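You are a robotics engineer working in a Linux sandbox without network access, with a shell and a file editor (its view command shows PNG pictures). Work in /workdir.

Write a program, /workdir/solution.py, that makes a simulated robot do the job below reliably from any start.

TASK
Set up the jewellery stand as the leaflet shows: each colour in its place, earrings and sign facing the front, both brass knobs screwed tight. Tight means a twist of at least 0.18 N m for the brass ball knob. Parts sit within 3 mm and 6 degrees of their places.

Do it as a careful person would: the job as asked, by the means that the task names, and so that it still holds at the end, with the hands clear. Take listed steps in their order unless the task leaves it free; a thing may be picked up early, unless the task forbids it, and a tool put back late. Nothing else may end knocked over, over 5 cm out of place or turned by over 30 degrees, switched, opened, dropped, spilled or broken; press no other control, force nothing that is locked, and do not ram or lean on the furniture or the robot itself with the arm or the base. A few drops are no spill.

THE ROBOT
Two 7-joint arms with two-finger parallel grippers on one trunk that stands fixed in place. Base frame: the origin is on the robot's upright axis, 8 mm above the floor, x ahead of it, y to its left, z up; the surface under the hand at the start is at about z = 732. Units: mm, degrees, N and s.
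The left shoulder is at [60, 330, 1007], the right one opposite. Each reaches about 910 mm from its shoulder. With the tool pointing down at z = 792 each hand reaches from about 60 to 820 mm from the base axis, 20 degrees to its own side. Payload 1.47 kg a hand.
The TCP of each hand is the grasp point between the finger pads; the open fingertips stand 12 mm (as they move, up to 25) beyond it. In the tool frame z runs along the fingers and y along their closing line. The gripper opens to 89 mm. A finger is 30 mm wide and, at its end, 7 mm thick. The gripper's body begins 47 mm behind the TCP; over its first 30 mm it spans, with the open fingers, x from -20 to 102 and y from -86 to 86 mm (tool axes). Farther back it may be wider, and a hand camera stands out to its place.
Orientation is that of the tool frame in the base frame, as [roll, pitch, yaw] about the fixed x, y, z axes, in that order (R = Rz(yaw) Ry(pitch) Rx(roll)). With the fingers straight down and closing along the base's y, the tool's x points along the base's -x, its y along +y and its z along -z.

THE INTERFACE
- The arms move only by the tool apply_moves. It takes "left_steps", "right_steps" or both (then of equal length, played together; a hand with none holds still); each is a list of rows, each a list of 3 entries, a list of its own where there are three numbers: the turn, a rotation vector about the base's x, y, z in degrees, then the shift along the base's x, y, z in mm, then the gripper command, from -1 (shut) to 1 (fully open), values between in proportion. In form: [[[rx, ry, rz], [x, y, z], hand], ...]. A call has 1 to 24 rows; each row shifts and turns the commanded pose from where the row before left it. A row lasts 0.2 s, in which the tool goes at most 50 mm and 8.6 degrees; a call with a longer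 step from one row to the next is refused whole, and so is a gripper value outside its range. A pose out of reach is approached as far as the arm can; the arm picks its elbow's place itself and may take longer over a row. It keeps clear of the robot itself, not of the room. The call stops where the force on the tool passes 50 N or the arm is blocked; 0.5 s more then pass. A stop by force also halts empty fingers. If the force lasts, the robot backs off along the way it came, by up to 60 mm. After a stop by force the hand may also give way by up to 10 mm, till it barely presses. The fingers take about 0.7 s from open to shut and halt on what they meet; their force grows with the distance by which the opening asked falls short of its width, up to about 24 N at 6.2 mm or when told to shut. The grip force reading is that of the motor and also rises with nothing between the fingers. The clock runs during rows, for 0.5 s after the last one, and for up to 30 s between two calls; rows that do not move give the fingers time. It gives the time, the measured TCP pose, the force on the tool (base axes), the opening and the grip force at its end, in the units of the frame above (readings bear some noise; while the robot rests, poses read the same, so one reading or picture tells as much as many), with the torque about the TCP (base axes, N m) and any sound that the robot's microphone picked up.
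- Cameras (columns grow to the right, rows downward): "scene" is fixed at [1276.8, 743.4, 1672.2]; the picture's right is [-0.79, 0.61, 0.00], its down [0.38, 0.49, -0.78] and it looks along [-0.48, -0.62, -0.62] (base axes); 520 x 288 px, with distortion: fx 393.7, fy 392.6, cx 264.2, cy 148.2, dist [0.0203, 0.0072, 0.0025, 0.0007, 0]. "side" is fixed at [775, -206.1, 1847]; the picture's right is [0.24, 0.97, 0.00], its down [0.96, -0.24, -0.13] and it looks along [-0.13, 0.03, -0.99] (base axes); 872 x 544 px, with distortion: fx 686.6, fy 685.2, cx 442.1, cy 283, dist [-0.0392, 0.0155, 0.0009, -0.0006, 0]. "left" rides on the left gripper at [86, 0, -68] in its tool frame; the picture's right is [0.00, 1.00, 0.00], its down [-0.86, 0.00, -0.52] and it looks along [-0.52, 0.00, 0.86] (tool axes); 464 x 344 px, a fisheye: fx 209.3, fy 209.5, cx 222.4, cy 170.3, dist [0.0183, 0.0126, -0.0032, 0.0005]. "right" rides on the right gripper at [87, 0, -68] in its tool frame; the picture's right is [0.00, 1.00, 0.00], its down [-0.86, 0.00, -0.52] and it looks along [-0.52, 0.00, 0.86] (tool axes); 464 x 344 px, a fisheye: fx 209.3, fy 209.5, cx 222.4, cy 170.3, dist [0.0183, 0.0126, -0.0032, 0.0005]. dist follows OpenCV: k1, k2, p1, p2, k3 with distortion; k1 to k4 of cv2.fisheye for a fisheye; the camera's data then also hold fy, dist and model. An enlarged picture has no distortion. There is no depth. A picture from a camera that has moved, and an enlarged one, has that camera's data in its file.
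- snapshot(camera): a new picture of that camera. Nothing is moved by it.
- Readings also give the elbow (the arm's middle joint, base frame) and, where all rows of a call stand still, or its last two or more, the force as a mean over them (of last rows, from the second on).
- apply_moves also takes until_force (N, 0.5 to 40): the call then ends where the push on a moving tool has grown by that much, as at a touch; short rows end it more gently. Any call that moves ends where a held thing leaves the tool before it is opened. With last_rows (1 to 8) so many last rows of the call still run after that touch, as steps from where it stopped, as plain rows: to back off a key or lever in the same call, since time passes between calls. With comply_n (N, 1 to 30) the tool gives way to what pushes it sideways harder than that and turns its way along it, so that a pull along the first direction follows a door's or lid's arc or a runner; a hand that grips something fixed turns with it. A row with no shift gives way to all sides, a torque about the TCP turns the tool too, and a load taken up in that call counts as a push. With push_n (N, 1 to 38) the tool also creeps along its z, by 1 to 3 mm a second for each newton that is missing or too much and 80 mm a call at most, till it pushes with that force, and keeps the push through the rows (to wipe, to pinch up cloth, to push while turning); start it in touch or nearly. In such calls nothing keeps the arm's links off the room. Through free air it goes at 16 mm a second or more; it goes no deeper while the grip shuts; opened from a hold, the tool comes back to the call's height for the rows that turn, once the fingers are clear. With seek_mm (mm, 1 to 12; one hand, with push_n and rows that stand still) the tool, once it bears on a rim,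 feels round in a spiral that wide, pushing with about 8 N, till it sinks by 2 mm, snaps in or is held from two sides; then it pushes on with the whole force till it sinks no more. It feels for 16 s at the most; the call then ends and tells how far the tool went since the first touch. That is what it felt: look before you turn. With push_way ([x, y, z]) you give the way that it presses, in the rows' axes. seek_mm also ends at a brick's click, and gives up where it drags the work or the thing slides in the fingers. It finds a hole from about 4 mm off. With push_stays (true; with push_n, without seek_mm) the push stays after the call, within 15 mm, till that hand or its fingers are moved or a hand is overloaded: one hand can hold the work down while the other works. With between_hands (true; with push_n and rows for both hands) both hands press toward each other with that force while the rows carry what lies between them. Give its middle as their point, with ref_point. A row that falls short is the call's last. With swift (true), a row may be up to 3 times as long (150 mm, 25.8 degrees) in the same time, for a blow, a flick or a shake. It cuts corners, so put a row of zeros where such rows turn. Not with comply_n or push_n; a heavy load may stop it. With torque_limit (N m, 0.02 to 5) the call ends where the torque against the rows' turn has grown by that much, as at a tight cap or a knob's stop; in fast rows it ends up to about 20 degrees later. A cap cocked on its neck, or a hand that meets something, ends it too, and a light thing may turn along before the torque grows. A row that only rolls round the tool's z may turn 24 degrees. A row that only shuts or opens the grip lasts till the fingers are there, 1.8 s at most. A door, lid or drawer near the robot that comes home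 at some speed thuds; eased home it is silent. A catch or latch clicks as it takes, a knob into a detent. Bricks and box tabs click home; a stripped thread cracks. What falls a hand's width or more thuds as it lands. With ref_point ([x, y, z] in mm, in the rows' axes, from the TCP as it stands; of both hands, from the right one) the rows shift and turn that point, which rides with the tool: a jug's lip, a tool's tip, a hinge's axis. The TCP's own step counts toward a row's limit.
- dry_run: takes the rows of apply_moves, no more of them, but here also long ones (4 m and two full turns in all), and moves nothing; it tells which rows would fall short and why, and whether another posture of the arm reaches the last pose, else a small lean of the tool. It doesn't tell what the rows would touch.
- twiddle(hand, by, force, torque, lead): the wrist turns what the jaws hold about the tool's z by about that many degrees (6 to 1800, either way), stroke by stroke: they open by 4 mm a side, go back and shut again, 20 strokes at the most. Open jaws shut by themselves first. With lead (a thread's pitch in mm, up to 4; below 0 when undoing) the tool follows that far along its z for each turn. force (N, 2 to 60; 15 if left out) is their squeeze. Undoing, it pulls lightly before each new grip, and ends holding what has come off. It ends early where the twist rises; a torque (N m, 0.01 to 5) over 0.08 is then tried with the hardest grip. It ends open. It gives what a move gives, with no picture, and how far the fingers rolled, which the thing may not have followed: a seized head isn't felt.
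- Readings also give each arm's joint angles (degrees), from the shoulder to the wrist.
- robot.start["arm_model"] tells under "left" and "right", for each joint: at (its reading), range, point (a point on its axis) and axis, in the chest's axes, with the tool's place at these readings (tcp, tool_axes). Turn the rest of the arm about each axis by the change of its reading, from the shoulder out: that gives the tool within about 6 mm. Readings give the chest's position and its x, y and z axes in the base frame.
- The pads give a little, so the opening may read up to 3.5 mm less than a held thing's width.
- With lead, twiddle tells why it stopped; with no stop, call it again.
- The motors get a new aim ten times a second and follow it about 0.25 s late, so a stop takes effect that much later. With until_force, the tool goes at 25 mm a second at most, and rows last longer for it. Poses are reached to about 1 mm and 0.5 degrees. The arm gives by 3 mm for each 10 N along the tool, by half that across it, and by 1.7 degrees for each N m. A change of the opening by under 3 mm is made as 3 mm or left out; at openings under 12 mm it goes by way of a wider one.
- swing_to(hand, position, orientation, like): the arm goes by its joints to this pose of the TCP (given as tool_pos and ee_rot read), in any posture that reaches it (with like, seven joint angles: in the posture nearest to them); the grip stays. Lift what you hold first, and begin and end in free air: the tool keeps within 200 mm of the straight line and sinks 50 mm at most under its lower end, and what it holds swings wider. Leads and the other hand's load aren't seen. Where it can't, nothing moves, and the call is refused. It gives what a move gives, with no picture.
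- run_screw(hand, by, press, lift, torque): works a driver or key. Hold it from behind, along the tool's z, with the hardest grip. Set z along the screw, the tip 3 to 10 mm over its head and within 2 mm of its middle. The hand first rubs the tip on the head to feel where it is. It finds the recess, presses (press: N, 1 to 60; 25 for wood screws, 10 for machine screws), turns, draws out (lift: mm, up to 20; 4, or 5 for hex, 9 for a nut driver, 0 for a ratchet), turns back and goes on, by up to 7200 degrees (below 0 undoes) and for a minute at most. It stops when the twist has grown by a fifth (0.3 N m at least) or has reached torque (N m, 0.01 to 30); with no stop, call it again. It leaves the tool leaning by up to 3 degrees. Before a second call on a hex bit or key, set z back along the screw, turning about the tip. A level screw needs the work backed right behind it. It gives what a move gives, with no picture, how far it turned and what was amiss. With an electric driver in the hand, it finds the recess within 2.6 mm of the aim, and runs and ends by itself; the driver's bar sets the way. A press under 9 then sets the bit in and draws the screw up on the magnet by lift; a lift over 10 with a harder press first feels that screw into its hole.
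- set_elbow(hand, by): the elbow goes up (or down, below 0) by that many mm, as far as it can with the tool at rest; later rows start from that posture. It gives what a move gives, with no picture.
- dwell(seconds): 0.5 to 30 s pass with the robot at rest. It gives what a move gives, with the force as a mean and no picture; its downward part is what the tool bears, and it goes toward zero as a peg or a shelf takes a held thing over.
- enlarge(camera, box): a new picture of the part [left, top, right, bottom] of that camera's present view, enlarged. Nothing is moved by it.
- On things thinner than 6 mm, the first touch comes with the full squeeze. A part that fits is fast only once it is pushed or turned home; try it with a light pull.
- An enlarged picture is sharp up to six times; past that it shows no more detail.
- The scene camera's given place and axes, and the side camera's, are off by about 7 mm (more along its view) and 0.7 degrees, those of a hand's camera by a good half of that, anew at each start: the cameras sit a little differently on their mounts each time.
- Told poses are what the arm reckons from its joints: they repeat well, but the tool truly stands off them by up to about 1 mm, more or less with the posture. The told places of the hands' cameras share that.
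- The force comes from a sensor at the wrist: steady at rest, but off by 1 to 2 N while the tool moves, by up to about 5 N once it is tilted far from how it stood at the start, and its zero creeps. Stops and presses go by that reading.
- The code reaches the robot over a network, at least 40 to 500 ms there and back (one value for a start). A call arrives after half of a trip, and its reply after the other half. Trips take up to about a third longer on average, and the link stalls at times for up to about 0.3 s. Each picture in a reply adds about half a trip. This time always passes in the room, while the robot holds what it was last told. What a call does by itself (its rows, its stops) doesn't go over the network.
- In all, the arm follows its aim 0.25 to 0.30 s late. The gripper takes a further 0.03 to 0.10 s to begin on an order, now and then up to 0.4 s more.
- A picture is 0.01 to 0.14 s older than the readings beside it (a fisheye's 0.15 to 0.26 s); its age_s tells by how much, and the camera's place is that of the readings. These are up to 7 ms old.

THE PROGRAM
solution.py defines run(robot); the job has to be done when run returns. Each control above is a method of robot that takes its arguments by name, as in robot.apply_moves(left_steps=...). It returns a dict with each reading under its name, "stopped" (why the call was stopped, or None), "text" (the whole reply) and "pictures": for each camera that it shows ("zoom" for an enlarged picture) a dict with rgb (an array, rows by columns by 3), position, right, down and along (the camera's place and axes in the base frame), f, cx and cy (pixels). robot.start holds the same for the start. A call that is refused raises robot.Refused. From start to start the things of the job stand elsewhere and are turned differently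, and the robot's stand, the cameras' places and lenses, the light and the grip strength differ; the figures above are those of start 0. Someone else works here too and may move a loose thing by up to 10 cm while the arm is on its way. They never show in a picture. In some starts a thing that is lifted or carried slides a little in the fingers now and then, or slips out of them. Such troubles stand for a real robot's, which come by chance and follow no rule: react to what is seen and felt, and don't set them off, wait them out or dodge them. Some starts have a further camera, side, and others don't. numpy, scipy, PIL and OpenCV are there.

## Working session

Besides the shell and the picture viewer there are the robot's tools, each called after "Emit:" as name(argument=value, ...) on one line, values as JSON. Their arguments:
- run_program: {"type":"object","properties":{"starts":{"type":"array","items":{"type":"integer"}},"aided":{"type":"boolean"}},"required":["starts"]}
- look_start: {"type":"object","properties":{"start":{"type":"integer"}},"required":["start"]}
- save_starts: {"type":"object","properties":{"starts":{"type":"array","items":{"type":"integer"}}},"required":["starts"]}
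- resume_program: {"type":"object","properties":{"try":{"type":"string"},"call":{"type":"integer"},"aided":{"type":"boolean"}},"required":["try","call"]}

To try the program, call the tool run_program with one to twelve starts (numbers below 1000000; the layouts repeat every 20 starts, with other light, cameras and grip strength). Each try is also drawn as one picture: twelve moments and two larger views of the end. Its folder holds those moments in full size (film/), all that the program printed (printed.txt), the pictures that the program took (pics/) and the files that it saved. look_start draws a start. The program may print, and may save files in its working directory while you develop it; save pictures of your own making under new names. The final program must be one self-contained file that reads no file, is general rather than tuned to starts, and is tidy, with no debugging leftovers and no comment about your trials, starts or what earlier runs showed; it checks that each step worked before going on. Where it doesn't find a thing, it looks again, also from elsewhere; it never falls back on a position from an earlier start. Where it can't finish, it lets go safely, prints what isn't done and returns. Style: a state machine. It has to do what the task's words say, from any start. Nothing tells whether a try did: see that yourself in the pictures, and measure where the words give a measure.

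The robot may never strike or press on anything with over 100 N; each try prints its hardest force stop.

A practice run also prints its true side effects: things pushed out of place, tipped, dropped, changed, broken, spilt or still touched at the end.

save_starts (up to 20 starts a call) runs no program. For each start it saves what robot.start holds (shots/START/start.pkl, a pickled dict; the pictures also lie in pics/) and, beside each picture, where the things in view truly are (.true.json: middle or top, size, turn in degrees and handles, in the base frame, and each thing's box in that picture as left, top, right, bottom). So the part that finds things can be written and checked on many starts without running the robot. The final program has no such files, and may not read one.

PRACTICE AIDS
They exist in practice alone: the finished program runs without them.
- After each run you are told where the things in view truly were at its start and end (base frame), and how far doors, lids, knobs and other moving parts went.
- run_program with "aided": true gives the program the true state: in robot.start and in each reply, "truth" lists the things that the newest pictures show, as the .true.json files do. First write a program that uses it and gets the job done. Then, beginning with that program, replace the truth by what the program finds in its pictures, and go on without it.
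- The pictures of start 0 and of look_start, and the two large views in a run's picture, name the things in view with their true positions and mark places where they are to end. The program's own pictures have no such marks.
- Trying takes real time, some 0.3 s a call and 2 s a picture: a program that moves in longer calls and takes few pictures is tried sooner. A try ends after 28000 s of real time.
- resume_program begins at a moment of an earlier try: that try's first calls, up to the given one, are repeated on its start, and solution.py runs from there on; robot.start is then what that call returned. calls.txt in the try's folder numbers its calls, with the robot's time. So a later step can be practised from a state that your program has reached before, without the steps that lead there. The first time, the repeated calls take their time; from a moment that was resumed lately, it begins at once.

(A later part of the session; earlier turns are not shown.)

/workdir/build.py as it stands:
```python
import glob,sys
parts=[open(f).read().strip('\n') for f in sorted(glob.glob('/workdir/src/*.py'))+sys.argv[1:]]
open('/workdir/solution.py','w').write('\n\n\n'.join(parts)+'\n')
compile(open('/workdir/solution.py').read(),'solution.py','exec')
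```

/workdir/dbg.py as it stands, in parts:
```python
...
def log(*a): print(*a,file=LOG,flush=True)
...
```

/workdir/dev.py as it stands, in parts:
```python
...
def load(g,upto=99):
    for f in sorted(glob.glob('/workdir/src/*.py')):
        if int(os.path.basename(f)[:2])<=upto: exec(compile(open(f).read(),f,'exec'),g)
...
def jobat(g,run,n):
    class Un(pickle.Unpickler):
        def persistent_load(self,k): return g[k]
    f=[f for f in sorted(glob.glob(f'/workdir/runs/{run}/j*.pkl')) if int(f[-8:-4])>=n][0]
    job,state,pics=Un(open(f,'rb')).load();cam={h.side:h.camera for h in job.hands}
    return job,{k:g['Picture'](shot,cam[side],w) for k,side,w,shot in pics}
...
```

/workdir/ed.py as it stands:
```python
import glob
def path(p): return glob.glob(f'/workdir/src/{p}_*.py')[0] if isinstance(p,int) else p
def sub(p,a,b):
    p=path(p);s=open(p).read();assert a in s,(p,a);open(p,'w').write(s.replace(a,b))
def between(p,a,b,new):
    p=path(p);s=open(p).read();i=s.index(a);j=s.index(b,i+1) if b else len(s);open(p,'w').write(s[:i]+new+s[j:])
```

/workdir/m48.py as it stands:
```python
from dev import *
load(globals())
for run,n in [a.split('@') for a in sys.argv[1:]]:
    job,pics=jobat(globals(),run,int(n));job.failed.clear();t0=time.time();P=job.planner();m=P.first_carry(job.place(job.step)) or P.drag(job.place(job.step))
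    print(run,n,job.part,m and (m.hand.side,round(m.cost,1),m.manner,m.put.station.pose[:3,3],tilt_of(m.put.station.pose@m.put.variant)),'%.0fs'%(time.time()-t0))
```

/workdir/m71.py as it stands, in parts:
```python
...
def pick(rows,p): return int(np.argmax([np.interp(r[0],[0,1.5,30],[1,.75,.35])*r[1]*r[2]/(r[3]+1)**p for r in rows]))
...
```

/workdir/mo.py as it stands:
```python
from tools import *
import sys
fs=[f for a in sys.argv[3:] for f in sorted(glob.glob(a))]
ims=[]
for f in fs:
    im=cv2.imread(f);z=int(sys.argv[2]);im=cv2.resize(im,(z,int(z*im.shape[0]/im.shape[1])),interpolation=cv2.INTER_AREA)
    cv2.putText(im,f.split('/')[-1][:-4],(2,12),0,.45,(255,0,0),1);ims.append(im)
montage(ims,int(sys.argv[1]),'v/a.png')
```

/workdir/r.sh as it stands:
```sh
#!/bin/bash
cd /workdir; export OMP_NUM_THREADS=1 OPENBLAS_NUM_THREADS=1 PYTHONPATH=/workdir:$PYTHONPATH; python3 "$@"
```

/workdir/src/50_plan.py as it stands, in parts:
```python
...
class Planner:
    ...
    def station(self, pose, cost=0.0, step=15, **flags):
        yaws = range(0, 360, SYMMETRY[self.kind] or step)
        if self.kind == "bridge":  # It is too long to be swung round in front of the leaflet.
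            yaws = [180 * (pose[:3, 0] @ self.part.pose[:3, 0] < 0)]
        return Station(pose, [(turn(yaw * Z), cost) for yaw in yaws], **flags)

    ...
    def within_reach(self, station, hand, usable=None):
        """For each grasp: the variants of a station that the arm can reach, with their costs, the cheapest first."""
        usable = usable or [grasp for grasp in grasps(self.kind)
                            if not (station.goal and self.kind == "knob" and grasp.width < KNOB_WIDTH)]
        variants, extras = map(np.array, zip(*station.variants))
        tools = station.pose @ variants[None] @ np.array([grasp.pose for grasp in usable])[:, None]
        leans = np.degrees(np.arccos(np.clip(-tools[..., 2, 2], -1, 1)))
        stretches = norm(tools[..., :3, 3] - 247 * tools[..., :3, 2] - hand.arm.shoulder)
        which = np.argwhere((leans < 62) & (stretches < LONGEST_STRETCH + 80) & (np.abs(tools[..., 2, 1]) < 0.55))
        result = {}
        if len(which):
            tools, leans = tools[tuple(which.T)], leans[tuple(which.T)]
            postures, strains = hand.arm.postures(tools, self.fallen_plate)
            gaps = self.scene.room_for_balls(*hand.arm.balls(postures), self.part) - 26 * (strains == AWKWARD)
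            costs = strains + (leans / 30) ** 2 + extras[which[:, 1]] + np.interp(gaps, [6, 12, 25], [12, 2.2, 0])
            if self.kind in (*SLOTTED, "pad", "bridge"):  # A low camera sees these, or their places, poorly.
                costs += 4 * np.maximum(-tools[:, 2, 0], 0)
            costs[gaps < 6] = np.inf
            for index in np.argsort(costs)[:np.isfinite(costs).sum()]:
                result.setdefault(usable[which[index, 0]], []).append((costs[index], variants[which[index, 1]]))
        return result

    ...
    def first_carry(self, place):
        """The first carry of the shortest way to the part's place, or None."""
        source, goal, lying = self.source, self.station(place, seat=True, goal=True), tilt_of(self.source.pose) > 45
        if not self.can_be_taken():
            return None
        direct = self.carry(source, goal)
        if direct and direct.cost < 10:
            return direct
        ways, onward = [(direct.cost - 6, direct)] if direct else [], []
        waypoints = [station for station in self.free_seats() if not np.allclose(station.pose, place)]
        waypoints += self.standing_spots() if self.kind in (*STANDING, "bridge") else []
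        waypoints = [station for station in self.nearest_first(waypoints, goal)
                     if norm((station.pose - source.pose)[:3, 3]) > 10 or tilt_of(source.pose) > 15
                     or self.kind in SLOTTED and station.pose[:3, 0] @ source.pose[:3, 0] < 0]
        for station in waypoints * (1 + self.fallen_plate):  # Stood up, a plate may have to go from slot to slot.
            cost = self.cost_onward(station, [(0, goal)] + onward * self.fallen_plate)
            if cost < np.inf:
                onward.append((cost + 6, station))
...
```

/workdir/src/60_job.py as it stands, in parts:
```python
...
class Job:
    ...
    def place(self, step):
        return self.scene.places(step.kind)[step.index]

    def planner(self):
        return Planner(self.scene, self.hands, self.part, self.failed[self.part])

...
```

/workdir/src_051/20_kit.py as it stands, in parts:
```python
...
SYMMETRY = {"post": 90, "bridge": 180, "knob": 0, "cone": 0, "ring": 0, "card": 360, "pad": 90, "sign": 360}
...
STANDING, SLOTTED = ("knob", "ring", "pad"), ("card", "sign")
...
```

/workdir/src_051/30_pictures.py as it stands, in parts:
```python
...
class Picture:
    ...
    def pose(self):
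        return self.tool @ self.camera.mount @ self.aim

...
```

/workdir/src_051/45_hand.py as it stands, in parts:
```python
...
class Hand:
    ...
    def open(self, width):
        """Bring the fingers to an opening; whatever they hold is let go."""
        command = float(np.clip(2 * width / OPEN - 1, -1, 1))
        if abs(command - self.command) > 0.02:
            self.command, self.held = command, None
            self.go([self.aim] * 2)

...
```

```bash
cd /workdir && cat > /tmp/e.py <<'E'
from ed import *
sub(50,"""            if self.kind in (*SLOTTED, "pad", "bridge"):  # A low camera sees these, or their places, poorly.
""","""            if SYMMETRY[self.kind]:  # A low camera sees the parts that are not round, or their places, poorly.
""")
E
PYTHONPATH=. python3 /tmp/e.py; grep -H "plan_post" runs/0{49,50,57}_*/log.txt | cut -c6-140
cat > m72.py <<'E'
from dev import *
load(globals())
for f in sorted(glob.glob('runs/0[45][079]_*/log.txt')):
    run=f.split('/')[1]
    if not glob.glob(f'runs/{run}/j*.pkl'): continue
    for l in [l for l in open(f) if 'plan_post' in l and 'SETB' not in l][:1]:
        n=int(l.split()[0]);job,_=jobat(globals(),run,n);job.failed.clear();P=job.planner();m=P.first_carry(job.place(job.step))
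        a=P.source.pose@m.pick.variant@m.grasp.pose;b=m.put.station.pose@m.put.variant@m.grasp.pose
        print(run,n,m.hand.side,round(m.cost,1),m.put.station.goal,a[2,0].round(2),b[2,0].round(2))
E
./r.sh m72.py
```

```text
050_start92/log.txt:85 plan_post1 right cost 8.0 GRASP goal lean 47/47 tilt 0 30 30 0s
050_start92/log.txt:111 plan_post0 right cost 0.3 GRASP goal lean 7/7 tilt 0 30 30 0s
050_start93/log.txt:56 plan_post1 right cost 0.3 GRASP [647.3  27.1 750.7] lean 7/7 tilt 0 30 30 0s
050_start93/log.txt:75 plan_post1 left cost 0.2 GRASP goal lean 0/0 tilt 0 30 30 0s
050_start93/log.txt:100 plan_post0 right cost 0.3 GRASP goal lean 7/7 tilt 0 30 30 0s
050_start95/log.txt:55 plan_post1 right cost 1.0 GRASP goal lean 17/17 tilt 0 30 30 0s
050_start95/log.txt:76 plan_post0 right cost 0.2 GRASP goal lean 0/0 tilt 0 30 30 0s
050_start97/log.txt:55 plan_post1 right cost 0.9 GRASP goal lean 17/17 tilt 0 30 30 0s
050_start97/log.txt:79 plan_post0 right cost 0.3 GRASP goal lean 0/0 tilt 0 30 30 0s
050_start98/log.txt:52 plan_post1 right cost 0.2 GRASP goal lean 0/0 tilt 0 30 30 0s
050_start98/log.txt:73 plan_post0 right cost 0.2 GRASP goal lean 0/0 tilt 0 30 30 0s
050_start99/log.txt:52 plan_post1 right cost 0.4 GRASP goal lean 7/7 tilt 0 30 30 0s
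050_start99/log.txt:73 plan_post0 right cost 0.2 GRASP goal lean 0/0 tilt 0 30 30 0s
057_start306/log.txt:86 plan_post1 right cost 1.4 GRASP goal lean 17/17 tilt 0 30 30 0s
057_start306/log.txt:107 plan_post0 right cost 0.2 GRASP goal lean 0/0 tilt 0 30 30 0s
057_start308/log.txt:80 plan_post1 right cost 0.3 GRASP [672.9   5.8 754.5] lean 7/7 tilt 0 30 30 0s
057_start308/log.txt:99 plan_post1 left cost 0.4 GRASP goal lean 7/7 tilt 0 30 30 0s
057_start308/log.txt:124 plan_post0 right cost 0.3 GRASP goal lean 7/7 tilt 0 30 30 0s
057_start311/log.txt:56 plan_post0 right cost 2.1 GRASP goal lean 17/17 tilt 0 30 30 0s
057_start311/log.txt:80 plan_post1 right cost 0.2 GRASP goal lean 0/0 tilt 0 30 30 0s
057_start312/log.txt:85 plan_post1 right cost 8.0 GRASP goal lean 47/47 tilt 0 30 30 0s
057_start312/log.txt:175 plan_post1 right cost 13.2 GRASP [665.9 -17.  740. ] lean 55/53 tilt 0 30 30 0s
057_start312/log.txt:202 plan_post1 right cost 8.4 GRASP goal lean 43/43 tilt 0 30 30 0s
057_start312/log.txt:227 plan_post0 right cost 0.3 GRASP goal lean 0/0 tilt 0 30 30 0s
057_start313/log.txt:56 plan_post1 right cost 0.3 GRASP [647.7  27.9 745.6] lean 7/7 tilt 0 30 30 0s
057_start313/log.txt:75 plan_post1 left cost 0.2 GRASP goal lean 0/0 tilt 0 30 30 0s
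057_start313/log.txt:100 plan_post0 right cost 0.3 GRASP goal lean 7/7 tilt 0 30 30 0s
057_start314/log.txt:57 plan_post1 right cost 0.9 GRASP [661.1  59.3 755.4] lean 17/17 tilt 0 30 30 0s
057_start314/log.txt:76 plan_post1 left cost 0.2 GRASP goal lean 0/0 tilt 0 30 30 0s
057_start314/log.txt:101 plan_post0 right cost 0.7 GRASP goal lean 7/7 tilt 0 30 30 0s
050_start92 85 right 8.6 True 0.73 0.73
050_start93 56 right 0.3 False 0.12 0.12
050_start95 55 right 1.0 True 0.29 0.29
050_start97 55 right 0.9 True 0.29 0.29
050_start98 52 right 0.2 True -0.0 0.0
050_start99 52 right 0.4 True 0.12 0.12
057_start306 86 right 1.4 True 0.29 0.29
057_start308 80 right 0.3 False 0.12 0.12
057_start311 56 right 2.1 True 0.29 0.29
057_start312 85 right 8.7 True 0.73 0.73
057_start313 56 right 0.3 False 0.12 0.12
057_start314 57 right 0.9 False 0.29 0.29
```

```bash
cd /workdir && cat > /tmp/e.py <<'E'
from ed import *
sub(50,"""            if SYMMETRY[self.kind]:  # A low camera sees the parts that are not round, or their places, poorly.
""","""            if self.kind in (*SLOTTED, "pad", "bridge"):  # A low camera sees these, or their places, poorly.
""")
sub(50,"""        if direct and direct.cost < 10:
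            return direct
        ways, onward = [(direct.cost - 6, direct)] if direct else [], []
""","""        bother = 1 if self.kind == "post" else 6  # The cost of setting the part down on its way.
        if direct and direct.cost < bother + 4:
            return direct
        ways, onward = [(direct.cost - bother, direct)] if direct else [], []
""")
E
PYTHONPATH=. python3 /tmp/e.py; ./r.sh m48.py 057_start312@85 057_start312@175 057_start312@202 050_start92@85; rm -f runs/049*/j*.pkl; df -h /workdir | tail -1; cat x.py; python3 build.py dbg.py x.py
```

```text
057_start312 85 gold post ('right', np.float64(0.3), <State.GRASP: 8>, array([665.61, -16.72, 739.97]), 0.0005438772674784906) 0s
057_start312 175 gold post ('right', np.float64(11.2), <State.GRASP: 8>, array([665.85, -16.97, 739.97]), 0.005764188013003422) 0s
057_start312 202 gold post ('right', np.float64(0.3), <State.GRASP: 8>, array([665.85, -16.97, 739.97]), 0.005764188013003422) 0s
050_start92 85 gold post ('right', np.float64(0.3), <State.GRASP: 8>, array([665.84, -16.89, 756.  ]), 0.002465026384401005) 0s
/dev/vda        252G   18G   64G  23% /
```

Emit:
run_program(starts=[326,331,332,327,329,330], aided=true)

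```text
start 326: the program ran to its end; ended at 3291 s after 1415 calls; force stops 0; side effects: none; picture: runs/058_start326/film.png
truly, at the start (base frame, mm): cream display plinth middle [744.0, 31.0, 754.0], turned 99.0 degrees; square brass post middle [735.0, -466.0, 801.0], turned 98.0 degrees; square brass post middle [726.0, -407.0, 801.0], turned 98.0 degrees; walnut bridge middle [846.0, -334.0, 772.0], turned 98.0 degrees; grey ring cone middle [637.0, -392.0, 752.0], turned -61.0 degrees; wide gold ring middle [670.0, 305.0, 763.0], turned 99.0 degrees; pink earring card middle [586.0, 429.0, 779.0], turned 99.0 degrees; green brooch pad middle [735.0, 364.0, 770.0], turned 99.0 degrees; grey ring cone middle [699.0, -155.0, 753.0], turned 62.0 degrees; wide red ring middle [662.0, 356.0, 763.0], turned 99.0 degrees; blue earring card middle [615.0, 255.0, 779.0], turned 99.0 degrees; purple brooch pad middle [758.0, 436.0, 770.0], turned 16.0 degrees; grey ring cone middle [610.0, -274.0, 752.0], turned -83.0 degrees; wide teal ring middle [674.0, 207.0, 754.0], turned 37.0 degrees; yellow earring card middle [600.0, 342.0, 779.0], turned 99.0 degrees; orange brooch pad middle [749.0, 280.0, 770.0], turned 99.0 degrees
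truly, at the end (base frame, mm): cream display plinth middle [743.0, 31.0, 754.0], turned 99.0 degrees; square brass post middle [658.0, 141.0, 807.0], turned 97.0 degrees; square brass post middle [698.0, -100.0, 807.0], turned 97.0 degrees; walnut bridge middle [679.0, 20.0, 844.0], turned 99.0 degrees; grey ring cone middle [690.0, -40.0, 868.0], turned 125.0 degrees; wide gold ring middle [690.0, -41.0, 866.0], turned 106.0 degrees; pink earring card middle [755.0, -43.0, 785.0], turned 99.0 degrees; green brooch pad middle [820.0, -68.0, 772.0], turned 99.0 degrees; grey ring cone middle [670.0, 81.0, 868.0], turned -65.0 degrees; wide red ring middle [680.0, 20.0, 866.0], turned 76.0 degrees; blue earring card middle [744.0, 31.0, 785.0], turned 99.0 degrees; purple brooch pad middle [809.0, 1.0, 772.0], turned -81.0 degrees; grey ring cone middle [680.0, 20.0, 868.0], turned -156.0 degrees; wide teal ring middle [670.0, 81.0, 866.0], turned 114.0 degrees; yellow earring card middle [732.0, 104.0, 785.0], turned 99.0 degrees; orange brooch pad middle [798.0, 70.0, 772.0], turned 99.0 degrees
knob 2: tightened with 0.31 N m
knob 1: tightened with 0.33 N m
card 1: no grip takes the pink card to its place for now
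card 1: the pink card is taking many moves
card 1: the pink card is taking many moves
The stand is set up.
tilts ca1 ca1
real 3796 s, cpu 554 s, 494 MB

start 331: the program ran to its end; ended at 2675 s after 1160 calls; force stops 0; side effects: none; picture: runs/058_start331/film.png
truly, at the start (base frame, mm): cream display plinth middle [641.0, -117.0, 758.0], turned -106.0 degrees; square brass post middle [488.0, -549.0, 805.0], turned 67.0 degrees; square brass post middle [512.0, -494.0, 805.0], turned 67.0 degrees; walnut bridge middle [652.0, -495.0, 776.0], turned 67.0 degrees; grey ring cone middle [431.0, -443.0, 756.0], turned 55.0 degrees; wide gold ring middle [740.0, 142.0, 767.0], turned 75.0 degrees; pink earring card middle [714.0, 290.0, 783.0], turned 75.0 degrees; green brooch pad middle [819.0, 186.0, 774.0], turned 48.0 degrees; grey ring cone middle [414.0, -500.0, 756.0], turned 9.0 degrees; wide red ring middle [754.0, 193.0, 767.0], turned 75.0 degrees; blue earring card middle [669.0, 120.0, 783.0], turned 75.0 degrees; purple brooch pad middle [846.0, 252.0, 774.0], turned 75.0 degrees; grey ring cone middle [515.0, -282.0, 756.0], turned -133.0 degrees; wide teal ring middle [727.0, 92.0, 767.0], turned 75.0 degrees; yellow earring card middle [692.0, 205.0, 783.0], turned 75.0 degrees; orange brooch pad middle [802.0, 88.0, 774.0], turned 75.0 degrees
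truly, at the end (base frame, mm): cream display plinth middle [641.0, -117.0, 758.0], turned -106.0 degrees; square brass post middle [739.0, -18.0, 811.0], turned 161.0 degrees; square brass post middle [670.0, -252.0, 811.0], turned 71.0 degrees; walnut bridge middle [704.0, -135.0, 848.0], turned 74.0 degrees; grey ring cone middle [722.0, -75.0, 872.0], turned 113.0 degrees; wide gold ring middle [723.0, -75.0, 870.0], turned 27.0 degrees; pink earring card middle [662.0, -45.0, 789.0], turned -106.0 degrees; green brooch pad middle [615.0, 5.0, 776.0], turned -16.0 degrees; grey ring cone middle [687.0, -195.0, 872.0], turned 157.0 degrees; wide red ring middle [705.0, -135.0, 870.0], turned 23.0 degrees; blue earring card middle [641.0, -116.0, 789.0], turned -106.0 degrees; purple brooch pad middle [595.0, -61.0, 776.0], turned -16.0 degrees; grey ring cone middle [704.0, -135.0, 872.0], turned -52.0 degrees; wide teal ring middle [688.0, -195.0, 870.0], turned 23.0 degrees; yellow earring card middle [620.0, -188.0, 789.0], turned -106.0 degrees; orange brooch pad middle [576.0, -129.0, 776.0], turned -16.0 degrees
knob 1: tightened with 0.29 N m
knob 2: the gold knob has slipped out of the fingers
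knob 2: the right arm was stopped: stopped in row 4 (right hand): the held thing left the tool; the commanded pose is now the measured one
knob 2: the gold knob has slipped out of the fingers
knob 2: tightened with 0.27 N m
The stand is set up.
tilts ca1 ca2 ca1
real 2989 s, cpu 414 s, 524 MB

start 332: the program ran to its end; ended at 1802 s after 804 calls; force stops 0; side effects: none; picture: runs/058_start332/film.png
truly, at the start (base frame, mm): cream display plinth middle [731.0, 106.0, 745.0], turned 90.0 degrees; square brass post middle [695.0, -336.0, 792.0], turned 95.0 degrees; square brass post middle [690.0, -276.0, 792.0], turned 95.0 degrees; walnut bridge middle [814.0, -211.0, 763.0], turned 95.0 degrees; grey ring cone middle [705.0, -435.0, 743.0], turned 128.0 degrees; wide gold ring middle [705.0, 396.0, 753.0], turned -173.0 degrees; pink earring card middle [624.0, 532.0, 770.0], turned 93.0 degrees; green brooch pad middle [788.0, 470.0, 761.0], turned -127.0 degrees; grey ring cone middle [602.0, -267.0, 760.0], turned 56.0 degrees; wide red ring middle [692.0, 452.0, 753.0], turned 93.0 degrees; blue earring card middle [634.0, 356.0, 770.0], turned 93.0 degrees; purple brooch pad middle [761.0, 537.0, 761.0], turned 93.0 degrees; grey ring cone middle [622.0, -89.0, 760.0], turned -136.0 degrees; wide teal ring middle [718.0, 301.0, 737.0], turned 154.0 degrees; yellow earring card middle [629.0, 444.0, 770.0], turned 93.0 degrees; orange brooch pad middle [771.0, 367.0, 761.0], turned 93.0 degrees
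truly, at the end (base frame, mm): cream display plinth middle [731.0, 106.0, 745.0], turned 90.0 degrees; square brass post middle [664.0, 228.0, 798.0], turned 88.0 degrees; square brass post middle [666.0, -17.0, 798.0], turned 89.0 degrees; walnut bridge middle [666.0, 107.0, 835.0], turned 91.0 degrees; grey ring cone middle [667.0, 44.0, 859.0], turned 115.0 degrees; wide gold ring middle [666.0, 44.0, 856.0], turned 153.0 degrees; pink earring card middle [732.0, 31.0, 776.0], turned 90.0 degrees; green brooch pad middle [792.0, -4.0, 763.0], turned -180.0 degrees; grey ring cone middle [666.0, 169.0, 859.0], turned 169.0 degrees; wide red ring middle [665.0, 106.0, 856.0], turned 84.0 degrees; blue earring card middle [731.0, 106.0, 776.0], turned 90.0 degrees; purple brooch pad middle [791.0, 67.0, 763.0], turned 90.0 degrees; grey ring cone middle [666.0, 106.0, 859.0], turned -148.0 degrees; wide teal ring middle [666.0, 168.0, 856.0], turned -139.0 degrees; yellow earring card middle [730.0, 181.0, 776.0], turned 90.0 degrees; orange brooch pad middle [791.0, 137.0, 763.0], turned 90.0 degrees
knob 2: tightened with 0.31 N m
knob 1: tightened with 0.30 N m
The stand is set up.
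tilts ca1 ca1 ca1
real 2049 s, cpu 318 s, 419 MB

start 327: the program ran to its end; ended at 1805 s after 820 calls; force stops 0; side effects: none; picture: runs/058_start327/film.png
truly, at the start (base frame, mm): cream display plinth middle [687.0, -4.0, 747.0], turned 87.0 degrees; square brass post middle [641.0, -459.0, 794.0], turned 91.0 degrees; square brass post middle [640.0, -399.0, 794.0], turned 91.0 degrees; walnut bridge middle [768.0, -342.0, 765.0], turned 91.0 degrees; grey ring cone middle [639.0, -339.0, 769.0], turned 91.0 degrees; wide gold ring middle [681.0, 284.0, 755.0], turned 91.0 degrees; pink earring card middle [616.0, 419.0, 772.0], turned 91.0 degrees; green brooch pad middle [755.0, 333.0, 763.0], turned 91.0 degrees; grey ring cone middle [589.0, -395.0, 762.0], turned 95.0 degrees; wide red ring middle [680.0, 336.0, 755.0], turned 91.0 degrees; blue earring card middle [619.0, 243.0, 772.0], turned 91.0 degrees; purple brooch pad middle [753.0, 418.0, 763.0], turned 91.0 degrees; grey ring cone middle [685.0, -549.0, 745.0], turned -125.0 degrees; wide teal ring middle [667.0, 231.0, 755.0], turned -17.0 degrees; yellow earring card middle [618.0, 331.0, 772.0], turned 91.0 degrees; orange brooch pad middle [756.0, 248.0, 763.0], turned 91.0 degrees
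truly, at the end (base frame, mm): cream display plinth middle [687.0, -4.0, 747.0], turned 87.0 degrees; square brass post middle [627.0, 121.0, 800.0], turned 85.0 degrees; square brass post middle [615.0, -123.0, 800.0], turned 85.0 degrees; walnut bridge middle [620.0, -2.0, 837.0], turned 87.0 degrees; grey ring cone middle [623.0, 60.0, 861.0], turned 134.0 degrees; wide gold ring middle [619.0, -63.0, 858.0], turned 63.0 degrees; pink earring card middle [683.0, -79.0, 778.0], turned 87.0 degrees; green brooch pad middle [742.0, -117.0, 765.0], turned 87.0 degrees; grey ring cone middle [621.0, -2.0, 861.0], turned 121.0 degrees; wide red ring middle [621.0, 0.0, 858.0], turned 57.0 degrees; blue earring card middle [688.0, -4.0, 778.0], turned 87.0 degrees; purple brooch pad middle [745.0, -48.0, 765.0], turned 87.0 degrees; grey ring cone middle [618.0, -63.0, 861.0], turned -45.0 degrees; wide teal ring middle [624.0, 60.0, 858.0], turned -35.0 degrees; yellow earring card middle [691.0, 71.0, 778.0], turned 87.0 degrees; orange brooch pad middle [749.0, 23.0, 765.0], turned 87.0 degrees
post 1: the gold post does not come up freely
knob 2: tightened with 0.23 N m
knob 1: the gold knob has slipped out of the fingers
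knob 1: tightened with 0.26 N m
The stand is set up.
tilts ca2 ca1
real 2104 s, cpu 305 s, 408 MB

start 329: the program ran to its end; ended at 1940 s after 907 calls; force stops 0; side effects: none; picture: runs/058_start329/film.png
truly, at the start (base frame, mm): cream display plinth middle [676.0, -118.0, 748.0], turned 81.0 degrees; square brass post middle [577.0, -541.0, 795.0], turned 81.0 degrees; square brass post middle [587.0, -482.0, 795.0], turned 81.0 degrees; walnut bridge middle [723.0, -449.0, 766.0], turned 81.0 degrees; grey ring cone middle [495.0, -451.0, 747.0], turned -124.0 degrees; wide gold ring middle [751.0, 182.0, 757.0], turned 81.0 degrees; pink earring card middle [712.0, 326.0, 773.0], turned 81.0 degrees; green brooch pad middle [832.0, 217.0, 764.0], turned 81.0 degrees; grey ring cone middle [606.0, -368.0, 770.0], turned 81.0 degrees; wide red ring middle [743.0, 230.0, 757.0], turned 49.0 degrees; blue earring card middle [683.0, 153.0, 773.0], turned 81.0 degrees; purple brooch pad middle [846.0, 301.0, 764.0], turned 81.0 degrees; grey ring cone middle [565.0, -321.0, 763.0], turned 64.0 degrees; wide teal ring middle [743.0, 131.0, 757.0], turned 81.0 degrees; yellow earring card middle [697.0, 240.0, 773.0], turned 81.0 degrees; orange brooch pad middle [818.0, 133.0, 764.0], turned 81.0 degrees
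truly, at the end (base frame, mm): cream display plinth middle [676.0, -119.0, 748.0], turned 81.0 degrees; square brass post middle [592.0, -229.0, 801.0], turned 79.0 degrees; square brass post middle [630.0, 12.0, 801.0], turned 79.0 degrees; walnut bridge middle [613.0, -107.0, 838.0], turned 81.0 degrees; grey ring cone middle [603.0, -168.0, 862.0], turned 27.0 degrees; wide gold ring middle [602.0, -168.0, 860.0], turned 69.0 degrees; pink earring card middle [665.0, -193.0, 779.0], turned 81.0 degrees; green brooch pad middle [719.0, -236.0, 766.0], turned -99.0 degrees; grey ring cone middle [622.0, -46.0, 862.0], turned 102.0 degrees; wide red ring middle [613.0, -108.0, 860.0], turned 20.0 degrees; blue earring card middle [677.0, -119.0, 779.0], turned 81.0 degrees; purple brooch pad middle [730.0, -167.0, 766.0], turned -98.0 degrees; grey ring cone middle [613.0, -107.0, 862.0], turned 95.0 degrees; wide teal ring middle [622.0, -46.0, 860.0], turned 57.0 degrees; yellow earring card middle [688.0, -45.0, 779.0], turned 81.0 degrees; orange brooch pad middle [741.0, -99.0, 766.0], turned 81.0 degrees
knob 2: tightened with 0.34 N m
knob 1: tightened with 0.33 N m
pad 2: the purple pad has slipped out of the fingers
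The stand is set up.
tilts ca1
real 2269 s, cpu 328 s, 474 MB

start 330: the program ran to its end; ended at 1974 s after 857 calls; force stops 0; side effects: none; picture: runs/058_start330/film.png
truly, at the start (base frame, mm): cream display plinth middle [670.0, -35.0, 761.0], turned 94.0 degrees; square brass post middle [621.0, -499.0, 808.0], turned 94.0 degrees; square brass post middle [617.0, -439.0, 808.0], turned 94.0 degrees; walnut bridge middle [742.0, -375.0, 779.0], turned 94.0 degrees; grey ring cone middle [562.0, -363.0, 776.0], turned -176.0 degrees; wide gold ring middle [623.0, 245.0, 769.0], turned 94.0 degrees; pink earring card middle [551.0, 376.0, 786.0], turned 94.0 degrees; green brooch pad middle [704.0, 301.0, 777.0], turned 105.0 degrees; grey ring cone middle [609.0, -324.0, 783.0], turned 94.0 degrees; wide red ring middle [598.0, 310.0, 769.0], turned 27.0 degrees; blue earring card middle [563.0, 201.0, 786.0], turned 94.0 degrees; purple brooch pad middle [687.0, 383.0, 777.0], turned 94.0 degrees; grey ring cone middle [560.0, -224.0, 776.0], turned 102.0 degrees; wide teal ring middle [608.0, 191.0, 769.0], turned 97.0 degrees; yellow earring card middle [557.0, 288.0, 786.0], turned 94.0 degrees; orange brooch pad middle [699.0, 213.0, 777.0], turned 94.0 degrees
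truly, at the end (base frame, mm): cream display plinth middle [670.0, -35.0, 761.0], turned 94.0 degrees; square brass post middle [596.0, 83.0, 814.0], turned 92.0 degrees; square brass post middle [613.0, -161.0, 814.0], turned 92.0 degrees; walnut bridge middle [604.0, -38.0, 851.0], turned 94.0 degrees; grey ring cone middle [604.0, -38.0, 875.0], turned -145.0 degrees; wide gold ring middle [609.0, -101.0, 872.0], turned 66.0 degrees; pink earring card middle [676.0, -110.0, 792.0], turned 94.0 degrees; green brooch pad middle [737.0, -140.0, 779.0], turned 94.0 degrees; grey ring cone middle [600.0, 23.0, 875.0], turned 130.0 degrees; wide red ring middle [604.0, -38.0, 872.0], turned -26.0 degrees; blue earring card middle [670.0, -35.0, 792.0], turned 94.0 degrees; purple brooch pad middle [733.0, -70.0, 779.0], turned 4.0 degrees; grey ring cone middle [609.0, -100.0, 875.0], turned 129.0 degrees; wide teal ring middle [601.0, 23.0, 872.0], turned 84.0 degrees; yellow earring card middle [665.0, 40.0, 792.0], turned 94.0 degrees; orange brooch pad middle [728.0, 0.0, 779.0], turned 94.0 degrees
knob 2: tightened with 0.27 N m
knob 1: tightened with 0.33 N m
sign 1: the black sign has slipped out of the fingers
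sign 1: the black sign has slipped out of the fingers
sign 1: the black sign is taking many moves
The stand is set up.
tilts ca2 ca2 ca2
real 2245 s, cpu 373 s, 444 MB
```

```bash
cd /workdir; grep -n "card0\|regrip" runs/058_start326/log.txt | awk '/card0/{f=1} f' | cut -c1-170 | head -90
```

```text
171:666 locate_card0 pink card [587.1 428.3 778.9] tilt 1 [0.  0.7 0. ] 3s
172:666 plan_card0 SETBACK no grip takes the pink card to its place for now
173:666 recover_card0 0s
177:   regrip False [-0.3 -0.  -0.1  0.3 -0.2 -0.5] sup 0.79
185:   regrip False [ 0.2 -0.1 -0.2  0.3  0.2 -0.1] sup 0.87
190:711 locate_card0 pink card [587.  428.3 778.9] tilt 1 [-0.  -0.1  0. ] 2s
191:711 plan_card0 left cost 7.0 GRASP goal lean 31/31 tilt 0 18 18 0s
192:719 grasp_card0 2.5 24.7 [ 1.3  0.1 -0.3] 0s
193:   regrip True [ 4.9  0.2 -7.  -0.   1.9 -0.4] sup 0.87
194:722 align_card0 0s
195:   regrip False [ 0.3  0.1  0.1 -0.   0.1  0.2] sup 0.84
198:731 seat_card0 CARRY [-1.2  0.7 36.1 -1.1  0.3  0.1] [ 1.5  0.  -0.3] 0s
199:   regrip False [-0.1 -0.3 -0.   0.2 -0.  -0.4] sup 0.84
202:740 seat_card0 CARRY [ 0.1  0.4 36.5 -0.6  0.3 -0.1] [1.5 0.1 0. ] 0s
203:   regrip False [-0.1  0.1 -0.  -0.2 -0.   0.5] sup 0.85
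206:747 seat_card0 RELEASE [-0.   1.1  8.1 -0.6  0.1 -0.1] [1.3 0.  6. ] 0s
207:754 locate_card0 pink card [789.4 146.8 784.9] tilt 1 [-0.4  1.6  0.2] 2s
208:754 plan_card0 left cost 7.7 GRASP goal lean 30/31 tilt 0 18 18 0s
209:761 grasp_card0 2.5 24.4 [ 1.2  0.  -0.5] 0s
210:   regrip True [ 4.7 -0.  -6.8  0.1  2.   0.2] sup 0.89
211:764 align_card0 0s
212:   regrip False [ 0.4  0.3  0.2 -0.2  0.   0.2] sup 0.86
215:773 seat_card0 CARRY [-1.   1.  36.2 -0.4 -0.1  0.2] [ 1.1  0.2 -0.5] 0s
216:   regrip False [-0.  -0.1 -0.   0.2  0.   0.3] sup 0.81
219:782 seat_card0 CARRY [-0.2  0.4 36.8 -0.3  0.5 -0.4] [ 0.8  0.2 -0.3] 0s
220:   regrip False [ 0.  -0.1  0.   0.1  0.  -0. ] sup 0.76
223:789 seat_card0 RELEASE [ 1.   0.7  8.  -0.4 -0.2  0.2] [0.7 0.3 6. ] 0s
224:796 locate_card0 pink card [785.1 145.7 785.1] tilt 9 [0.7 1.6 0.1] 2s
225:796 plan_card0 left cost 9.8 GRASP goal lean 32/31 tilt 0 18 18 1s
226:803 grasp_card0 2.5 24.2 [ 1.4  0.4 -0.1] 0s
227:   regrip True [ 4.2  0.4 -5.7 -0.1  1.8  0.2] sup 0.88
228:806 align_card0 0s
229:   regrip False [ 0.2 -0.1  0.   0.1  0.  -0.1] sup 0.82
232:815 seat_card0 CARRY [-0.3 -0.2 36.4 -1.1  0.7 -0.2] [ 0.9  0.1 -0.4] 0s
233:   regrip False [-0.3 -0.4 -0.1  0.4  0.  -0.7] sup 0.84
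236:824 seat_card0 CARRY [ 0.3  0.2 35.9 -0.1  0.2  0.4] [ 0.8  0.3 -0.1] 0s
237:   regrip False [ 0.2  0.2  0.1 -0.3  0.   0.4] sup 0.83
240:831 seat_card0 RELEASE [ 0.9 -0.2  6.5 -0.1 -0.1  0.2] [-0.2  0.4  6. ] 0s
241:838 locate_card0 pink card [785.2 145.1 785.1] tilt 9 [ 0.6  0.8 -0. ] 2s
242:838 plan_card0 SETBACK the pink card is taking many moves
243:838 recover_card0 0s
244:842 locate_card0 pink card [785.2 145.  785.1] tilt 9 [-0.  -0.2  0. ] 2s
245:842 plan_card0 left cost 9.9 GRASP goal lean 32/31 tilt 0 18 18 1s
246:849 grasp_card0 2.5 24.5 [ 1.2 -0.1 -0.3] 0s
247:   regrip True [ 5.6  0.3 -7.4  0.3  2.1  0.1] sup 0.88
248:852 align_card0 0s
249:   regrip False [-0.  -0.  -0.1  0.1  0.1  0.2] sup 0.83
252:861 seat_card0 CARRY [-0.6  1.1 35.8 -0.7  0.3 -0.2] [ 1.1  0.3 -0.6] 0s
253:   regrip False [-0.1 -0.  -0.1 -0.1  0.   0.2] sup 0.82
256:870 seat_card0 CARRY [-0.7  1.3 35.7 -0.5  0.2 -0.2] [ 1.  -0.1 -0.4] 0s
257:   regrip False [ 0.  -0.1  0.   0.  -0.  -0.5] sup 0.85
260:877 seat_card0 RELEASE [ 1.2  0.7  8.8 -0.8  0.4 -0.1] [0.9 0.4 5.8] 0s
261:884 locate_card0 pink card [785.2 145.6 785.1] tilt 9 [0.6 1.1 0.3] 2s
262:884 plan_card0 left cost 9.8 GRASP goal lean 32/31 tilt 0 18 18 1s
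263:891 grasp_card0 2.5 24.2 [ 0.8  0.2 -0.1] 0s
264:   regrip True [ 4.3  0.1 -6.5 -0.3  1.8  0.2] sup 0.89
265:894 align_card0 0s
266:   regrip False [ 0.5  0.1  0.3 -0.1  0.   0. ] sup 0.87
269:903 seat_card0 CARRY [-0.4  0.8 36.6 -0.7  0.1 -0. ] [ 1.1  0.1 -0.2] 0s
270:   regrip False [-0.1  0.  -0.1  0.   0.   0.1] sup 0.86
273:912 seat_card0 CARRY [-0.5  0.9 36.4 -0.6  0.5  0. ] [ 1.   0.4 -0.5] 0s
274:   regrip False [ 0.1  0.1  0.1 -0.1 -0.  -0.1] sup 0.83
277:919 seat_card0 RELEASE [ 0.8  0.   7.5 -0.6  0.2 -0.1] [0.9 1.2 6. ] 0s
278:929 locate_card0 pink card [789.9 145.8 784.9] tilt 0 [0.3 0.5 0.3] 3s
279:929 plan_card0 left cost 7.7 GRASP goal lean 31/31 tilt 0 18 18 1s
280:939 grasp_card0 2.5 24.5 [ 1.2  0.5 -0.4] 0s
281:   regrip True [ 4.5  0.1 -5.2 -0.3  1.7  0.4] sup 0.87
282:942 align_card0 0s
283:   regrip False [-0.  -0.  -0.1  0.2 -0.  -0.1] sup 0.85
286:951 seat_card0 CARRY [-0.5  0.9 36.3 -0.7  0.1 -0. ] [ 1.   0.3 -0.3] 0s
287:   regrip False [ 0.1  0.1  0.1 -0.1  0.  -0. ] sup 0.84
290:960 seat_card0 CARRY [-0.3  0.2 36.1 -0.7  0.3 -0. ] [1.3 0.6 0. ] 0s
291:   regrip False [-0.7 -0.1 -0.3  0.1 -0.  -0.3] sup 0.87
294:967 seat_card0 RELEASE [ 1.2 -0.1  6.4 -0.5  0.3 -0.2] [0.7 0.4 6. ] 0s
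295:977 locate_card0 pink card [793.2 146.  784. ] tilt 9 [-1.3 -0.6 -0.1] 3s
296:977 plan_card0 left cost 16.5 GRASP [582.6 427.1 747. ] lean 49/49 tilt 0 18 18 3s
297:987 grasp_card0 2.5 24.6 [ 1.2  0.6 -0.3] 0s
298:   regrip False [ 0.  -0.1 -0.   0.1 -0.   0.1] sup 1.00
300:992 seat_card0 RELEASE [-0.7  0.2  0.2  0.2 -0.2  0.2] [1.4 0.7 3.9] 0s
301:999 locate_card0 pink card [585.5 427.8 779. ] tilt 2 [ 0.1 -0.4  0. ] 2s
302:999 plan_card0 SETBACK the pink card is taking many moves
303:999 recover_card0 0s
304:1003 locate_card0 pink card [585.5 427.9 779.1] tilt 2 [0.  0.2 0. ] 2s
305:1003 plan_card0 left cost 7.1 GRASP goal lean 31/31 tilt 0 18 18 0s
306:1010 grasp_card0 2.5 24.2 [ 1.1  0.5 -0.3] 0s
307:   regrip True [ 4.4  0.4 -6.2  0.   1.8 -0.3] sup 0.88
308:1013 align_card0 0s
309:   regrip False [ 0.4 -0.2  0.2  0.3  0.1  0.3] sup 0.79
312:1022 seat_card0 CARRY [-0.6  1.4 36.8 -1.2  0.6 -0.2] [1.3 0.5 0. ] 0s
313:   regrip False [-0.1  0.2 -0.  -0.3  0.  -0.1] sup 0.86
```

```bash
cd /workdir && sed -n '172,200p;313,400p' runs/058_start326/log.txt | grep -v "press\|fit anchor" | cut -c1-130 | head -90; python3 mo.py 3 500 runs/058_start326/o07{11,1[2-9],21,22,24,25}_*.png
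```

```text
666 plan_card0 SETBACK no grip takes the pink card to its place for now
666 recover_card0 0s
670 locate_card1 blue card [615.2 254.3 778.9] tilt 1 [ 0.9 -0.9  0. ] 2s
670 plan_card1 left cost 3.8 GRASP goal lean 19/19 tilt 0 18 18 1s
677 grasp_card1 2.5 24.4 [ 1.  -0.1 -0.4] 0s
   regrip False [-0.3 -0.  -0.1  0.3 -0.2 -0.5] sup 0.79
682 seat_card1 RELEASE [ 0.5 -0.  -0.6 -0.1  0.1 -0.1] [1.2 0.1 5.8] 0s
   fit find_in blue card 0.85 [-0.6  1.4 -1.1  1.5 -1.8 -0.5]
685 verify_card1 True [-1.5  0.7 -1. ] [ 1.2 -2.  -0.5] lean -2.6 [('pink', 1), ('blue', 2), ('yell', 1)] 1s
690 locate_card2 yellow card [601.2 341.6 778.9] tilt 2 [0.4 0.4 0. ] 2s
690 plan_card2 left cost 2.6 GRASP goal lean 6/7 tilt 0 18 18 1s
698 grasp_card2 2.5 25.3 [0.9 0.  0.2] 0s
   regrip False [ 0.2 -0.1 -0.2  0.3  0.2 -0.1] sup 0.87
703 seat_card2 RELEASE [ 0.6 -0.4 -0.1 -0.1 -0.3  0.2] [0.6 0.5 6.1] 0s
   fit find_in yellow card 0.97 [-0.8 -0.4 -0.6 -0.8  5.9 -0.1]
706 verify_card2 True [ 2.5 -0.3 -1.1] [ 0.1  6.  -0.1] lean 5.7 [('pink', 1), ('blue', 2), ('yell', 6)] 1s
711 locate_card0 pink card [587.  428.3 778.9] tilt 1 [-0.  -0.1  0. ] 2s
711 plan_card0 left cost 7.0 GRASP goal lean 31/31 tilt 0 18 18 0s
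719 grasp_card0 2.5 24.7 [ 1.3  0.1 -0.3] 0s
   regrip True [ 4.9  0.2 -7.  -0.   1.9 -0.4] sup 0.87
722 align_card0 0s
   regrip False [ 0.3  0.1  0.1 -0.   0.1  0.2] sup 0.84
731 seat_card0 CARRY [-1.2  0.7 36.1 -1.1  0.3  0.1] [ 1.5  0.  -0.3] 0s
   regrip False [-0.1 -0.3 -0.   0.2 -0.  -0.4] sup 0.84
   regrip False [-0.1  0.2 -0.  -0.3  0.  -0.1] sup 0.86
1031 seat_card0 CARRY [-0.8  1.  36.4 -0.4  0.1  0.1] [1.2 0.6 0.2] 0s
   regrip False [ 0.2 -0.1  0.1  0.   0.  -0.1] sup 0.87
1038 seat_card0 RELEASE [ 0.1  0.3  7.1 -0.5  0.   0. ] [1.6 0.1 5.8] 0s
1048 locate_card0 pink card [790.5 146.1 784.9] tilt 1 [ 0.3  0.8 -0.2] 3s
1048 plan_card0 left cost 7.8 GRASP goal lean 31/31 tilt 0 18 18 0s
1058 grasp_card0 2.5 24.5 [1.1 0.7 0. ] 0s
   regrip False [ 1.6  0.3 -1.  -0.1  1.8 -0.3] sup 0.80
1063 seat_card0 RELEASE [ 0.9  0.6  1.1 -0.4 -0.3  0.1] [0.1 0.6 5.8] 0s
   fit find_in pink card 0.85 [-0.2  1.3 -1.   0.8  1.1 -0.3]
1066 verify_card0 True [ 0.6  0.7 -1.1] [ 1.   1.  -0.3] lean 1.1 [('pink', 1), ('blue', 2), ('yell', 6)] 1s
1075 locate_pad0 green pad [735.5 363.6 768.8] tilt 0 [-0.1 -1.  -1.1] 5s
1075 plan_pad0 left cost 0.2 GRASP [488.1 353.4 742. ] lean 0/0 tilt 0 56 56 7s
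1082 grasp_pad0 40.0 28.3 [ 0.8  0.5 -0.3] 0s
   regrip False [ 0.2  0.1 -1.  -0.  -0.8 -0.1] sup 0.72
1086 set_down_pad0 0s
1093 locate_pad0 green pad [489.  353.1 753.9] tilt 3 [0.9 0.2 1.1] 4s
1093 plan_pad0 right cost 9.2 GRASP [ 598.5 -317.5  742. ] lean 50/49 tilt 0 56 56 3s
1104 grasp_pad0 40.3 27.8 [-0.7 -1.4  0.5] 0s
   regrip False [-0.2  0.3  0.  -2.2 -1.5 -1.4] sup 0.89
1110 set_down_pad0 0s
1121 locate_pad0 green pad [ 598.9 -317.5  752.8] tilt 0 [0.4 0.1 0. ] 5s
1121 plan_pad0 right cost 5.9 GRASP goal lean 25/25 tilt 0 56 56 0s
1129 grasp_pad0 40.0 27.7 [-0.6 -1.7  0.6] 0s
   regrip False [ 0.4 -0.   0.  -0.   0.1  0. ] sup 0.84
1134 seat_pad0 RELEASE [-1.1 -0.6  1.3  0.2 -0.4 -0.2] [-0.5 -2.1  5. ] 0s
   fit find_in green pad 1.05 [-0.4 -0.5  1.5  0.2 -0.6 -0.2]
1137 verify_pad0 True [-0.6 -0.5  1.5] [ 0.1 -0.7 -0.2] lean -2.4 [('pink', 6), ('blue', 6), ('yell', 6)] 0s
1144 locate_pad1 purple pad [758.3 434.6 768.8] tilt 0 [ 0.   0.1 -0.9] 6s
1144 plan_pad1 left cost 0.9 GRASP [488.8 354.5 742. ] lean 7/7 tilt 0 56 56 8s
1151 grasp_pad1 40.0 27.7 [ 1.2  0.6 -0.2] 0s
   regrip False [ 0.1 -0.2 -0.8  0.3 -0.6  0.3] sup 0.76
   call 1155 apply_moves stopped in row 7 (left hand): the force on the tool changed by as much as was asked; the commanded pose n
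1155 set_down_pad1 0s
1162 locate_pad1 purple pad [489.6 353.9 752.8] tilt 0 [ 0.8 -0.6  0. ] 5s
1162 plan_pad1 right cost 9.3 GRASP [ 597.5 -316.8  742. ] lean 43/43 tilt 0 56 56 7s
1172 grasp_pad1 40.0 27.8 [-0.6 -1.3  0.4] 0s
   regrip False [ 0.6  0.3 -0.3  0.1  0.  -0.5] sup 0.82
1177 set_down_pad1 0s
1188 locate_pad1 purple pad [ 597.7 -317.   752.8] tilt 0 [ 0.2 -0.1  0. ] 5s
1188 plan_pad1 right cost 14.9 GRASP goal lean 25/25 tilt 0 56 56 1s
1196 grasp_pad1 40.0 27.8 [-0.4 -1.1  0.2] 0s
   regrip False [ 0.4  0.1 -0.1 -0.1  0.2 -0.1] sup 0.83
1202 seat_pad1 RELEASE [-0.1 -0.   0.9 -0.  -0.1  0. ] [-1.1 -1.5  6.3] 0s
   fit find_in purple pad 1.03 [ 0.1 -0.4  1.5 -1.3 -1.2  0.2]
1205 verify_pad1 True [-0.1 -0.1  1.5] [-1.5 -1.   0.2] lean -1.0 [('pink', 6), ('blue', 6), ('yell', 6)] 0s
1213 locate_pad2 orange pad [749.6 279.2 768.8] tilt 0 [-0.8 -1.3 -1.4] 5s
1213 plan_pad2 left cost 3.1 GRASP goal lean 19/19 tilt 0 56 56 0s
1223 grasp_pad2 40.0 27.5 [ 0.8  0.8 -0.1] 0s
   regrip False [ 0.4  0.1 -0.4 -0.2  0.1 -0.2] sup 0.89
1228 seat_pad2 RELEASE [ 0.1 -0.3  1.6 -0.  -0.   0.1] [-0.6  1.   6.5] 0s
   fit find_in orange pad 1.00 [-0.4 -0.5  0.5  0.  -0.3  0.1]
1231 verify_pad2 True [-0.5 -0.4  0.5] [-0.  -0.3  0.1] lean -2.0 [('pink', 6), ('blue', 6), ('yell', 6)] 0s
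1236 locate_sign0 black sign [645.8 434.7 773. ] tilt 0 [ 0.2 -0.4  0. ] 2s
1236 plan_sign0 left cost 1.9 GRASP goal lean 13/13 tilt 0 74 74 0s
1243 grasp_sign0 58.0 27.6 [0.8 0.6 0.5] 0s
   regrip False [ 0.2 -0.   0.3 -0.1  0.1 -0.2] sup 0.76
1248 seat_sign0 RELEASE [-0.8  0.1 -0.4 -0.3 -0.3  0.1] [1.5 0.4 4.7] 0s
   fit find_in black sign 0.83 [-1.5  0.3 -0.8 -0.9  6.5 -0. ]
1251 verify_sign0 True [ 1.6  0.5 -1. ] [ 0.1  6.6 -0. ] lean 5.7 [('pink', 6), ('blue', 6), ('yell', 6)] 1s
   fit find_in walnut bridge 0.74 [ 0.2  3.2 -1.1 -0.8  0.2  0.2]
   fit find_in gold knob 0.61 [-0.1 -0.1 -0.1 -0.2 -0.4 -0. ]
   fit find_in gold knob 0.64 [ 0.2 -0.4 -0.2  0.1 -0.4  0. ]
   fit find_in grey cone 0.72 [ 0.4  0.4 -0.1  0.2  1.1  0. ]
   fit find_in grey cone 0.49 [ 0.4 -0.2  1.5 -0.4  1.1  0. ]
   fit find_in grey cone 0.59 [-0.  -0.   0.3 -0.5  1.5 -0. ]
```

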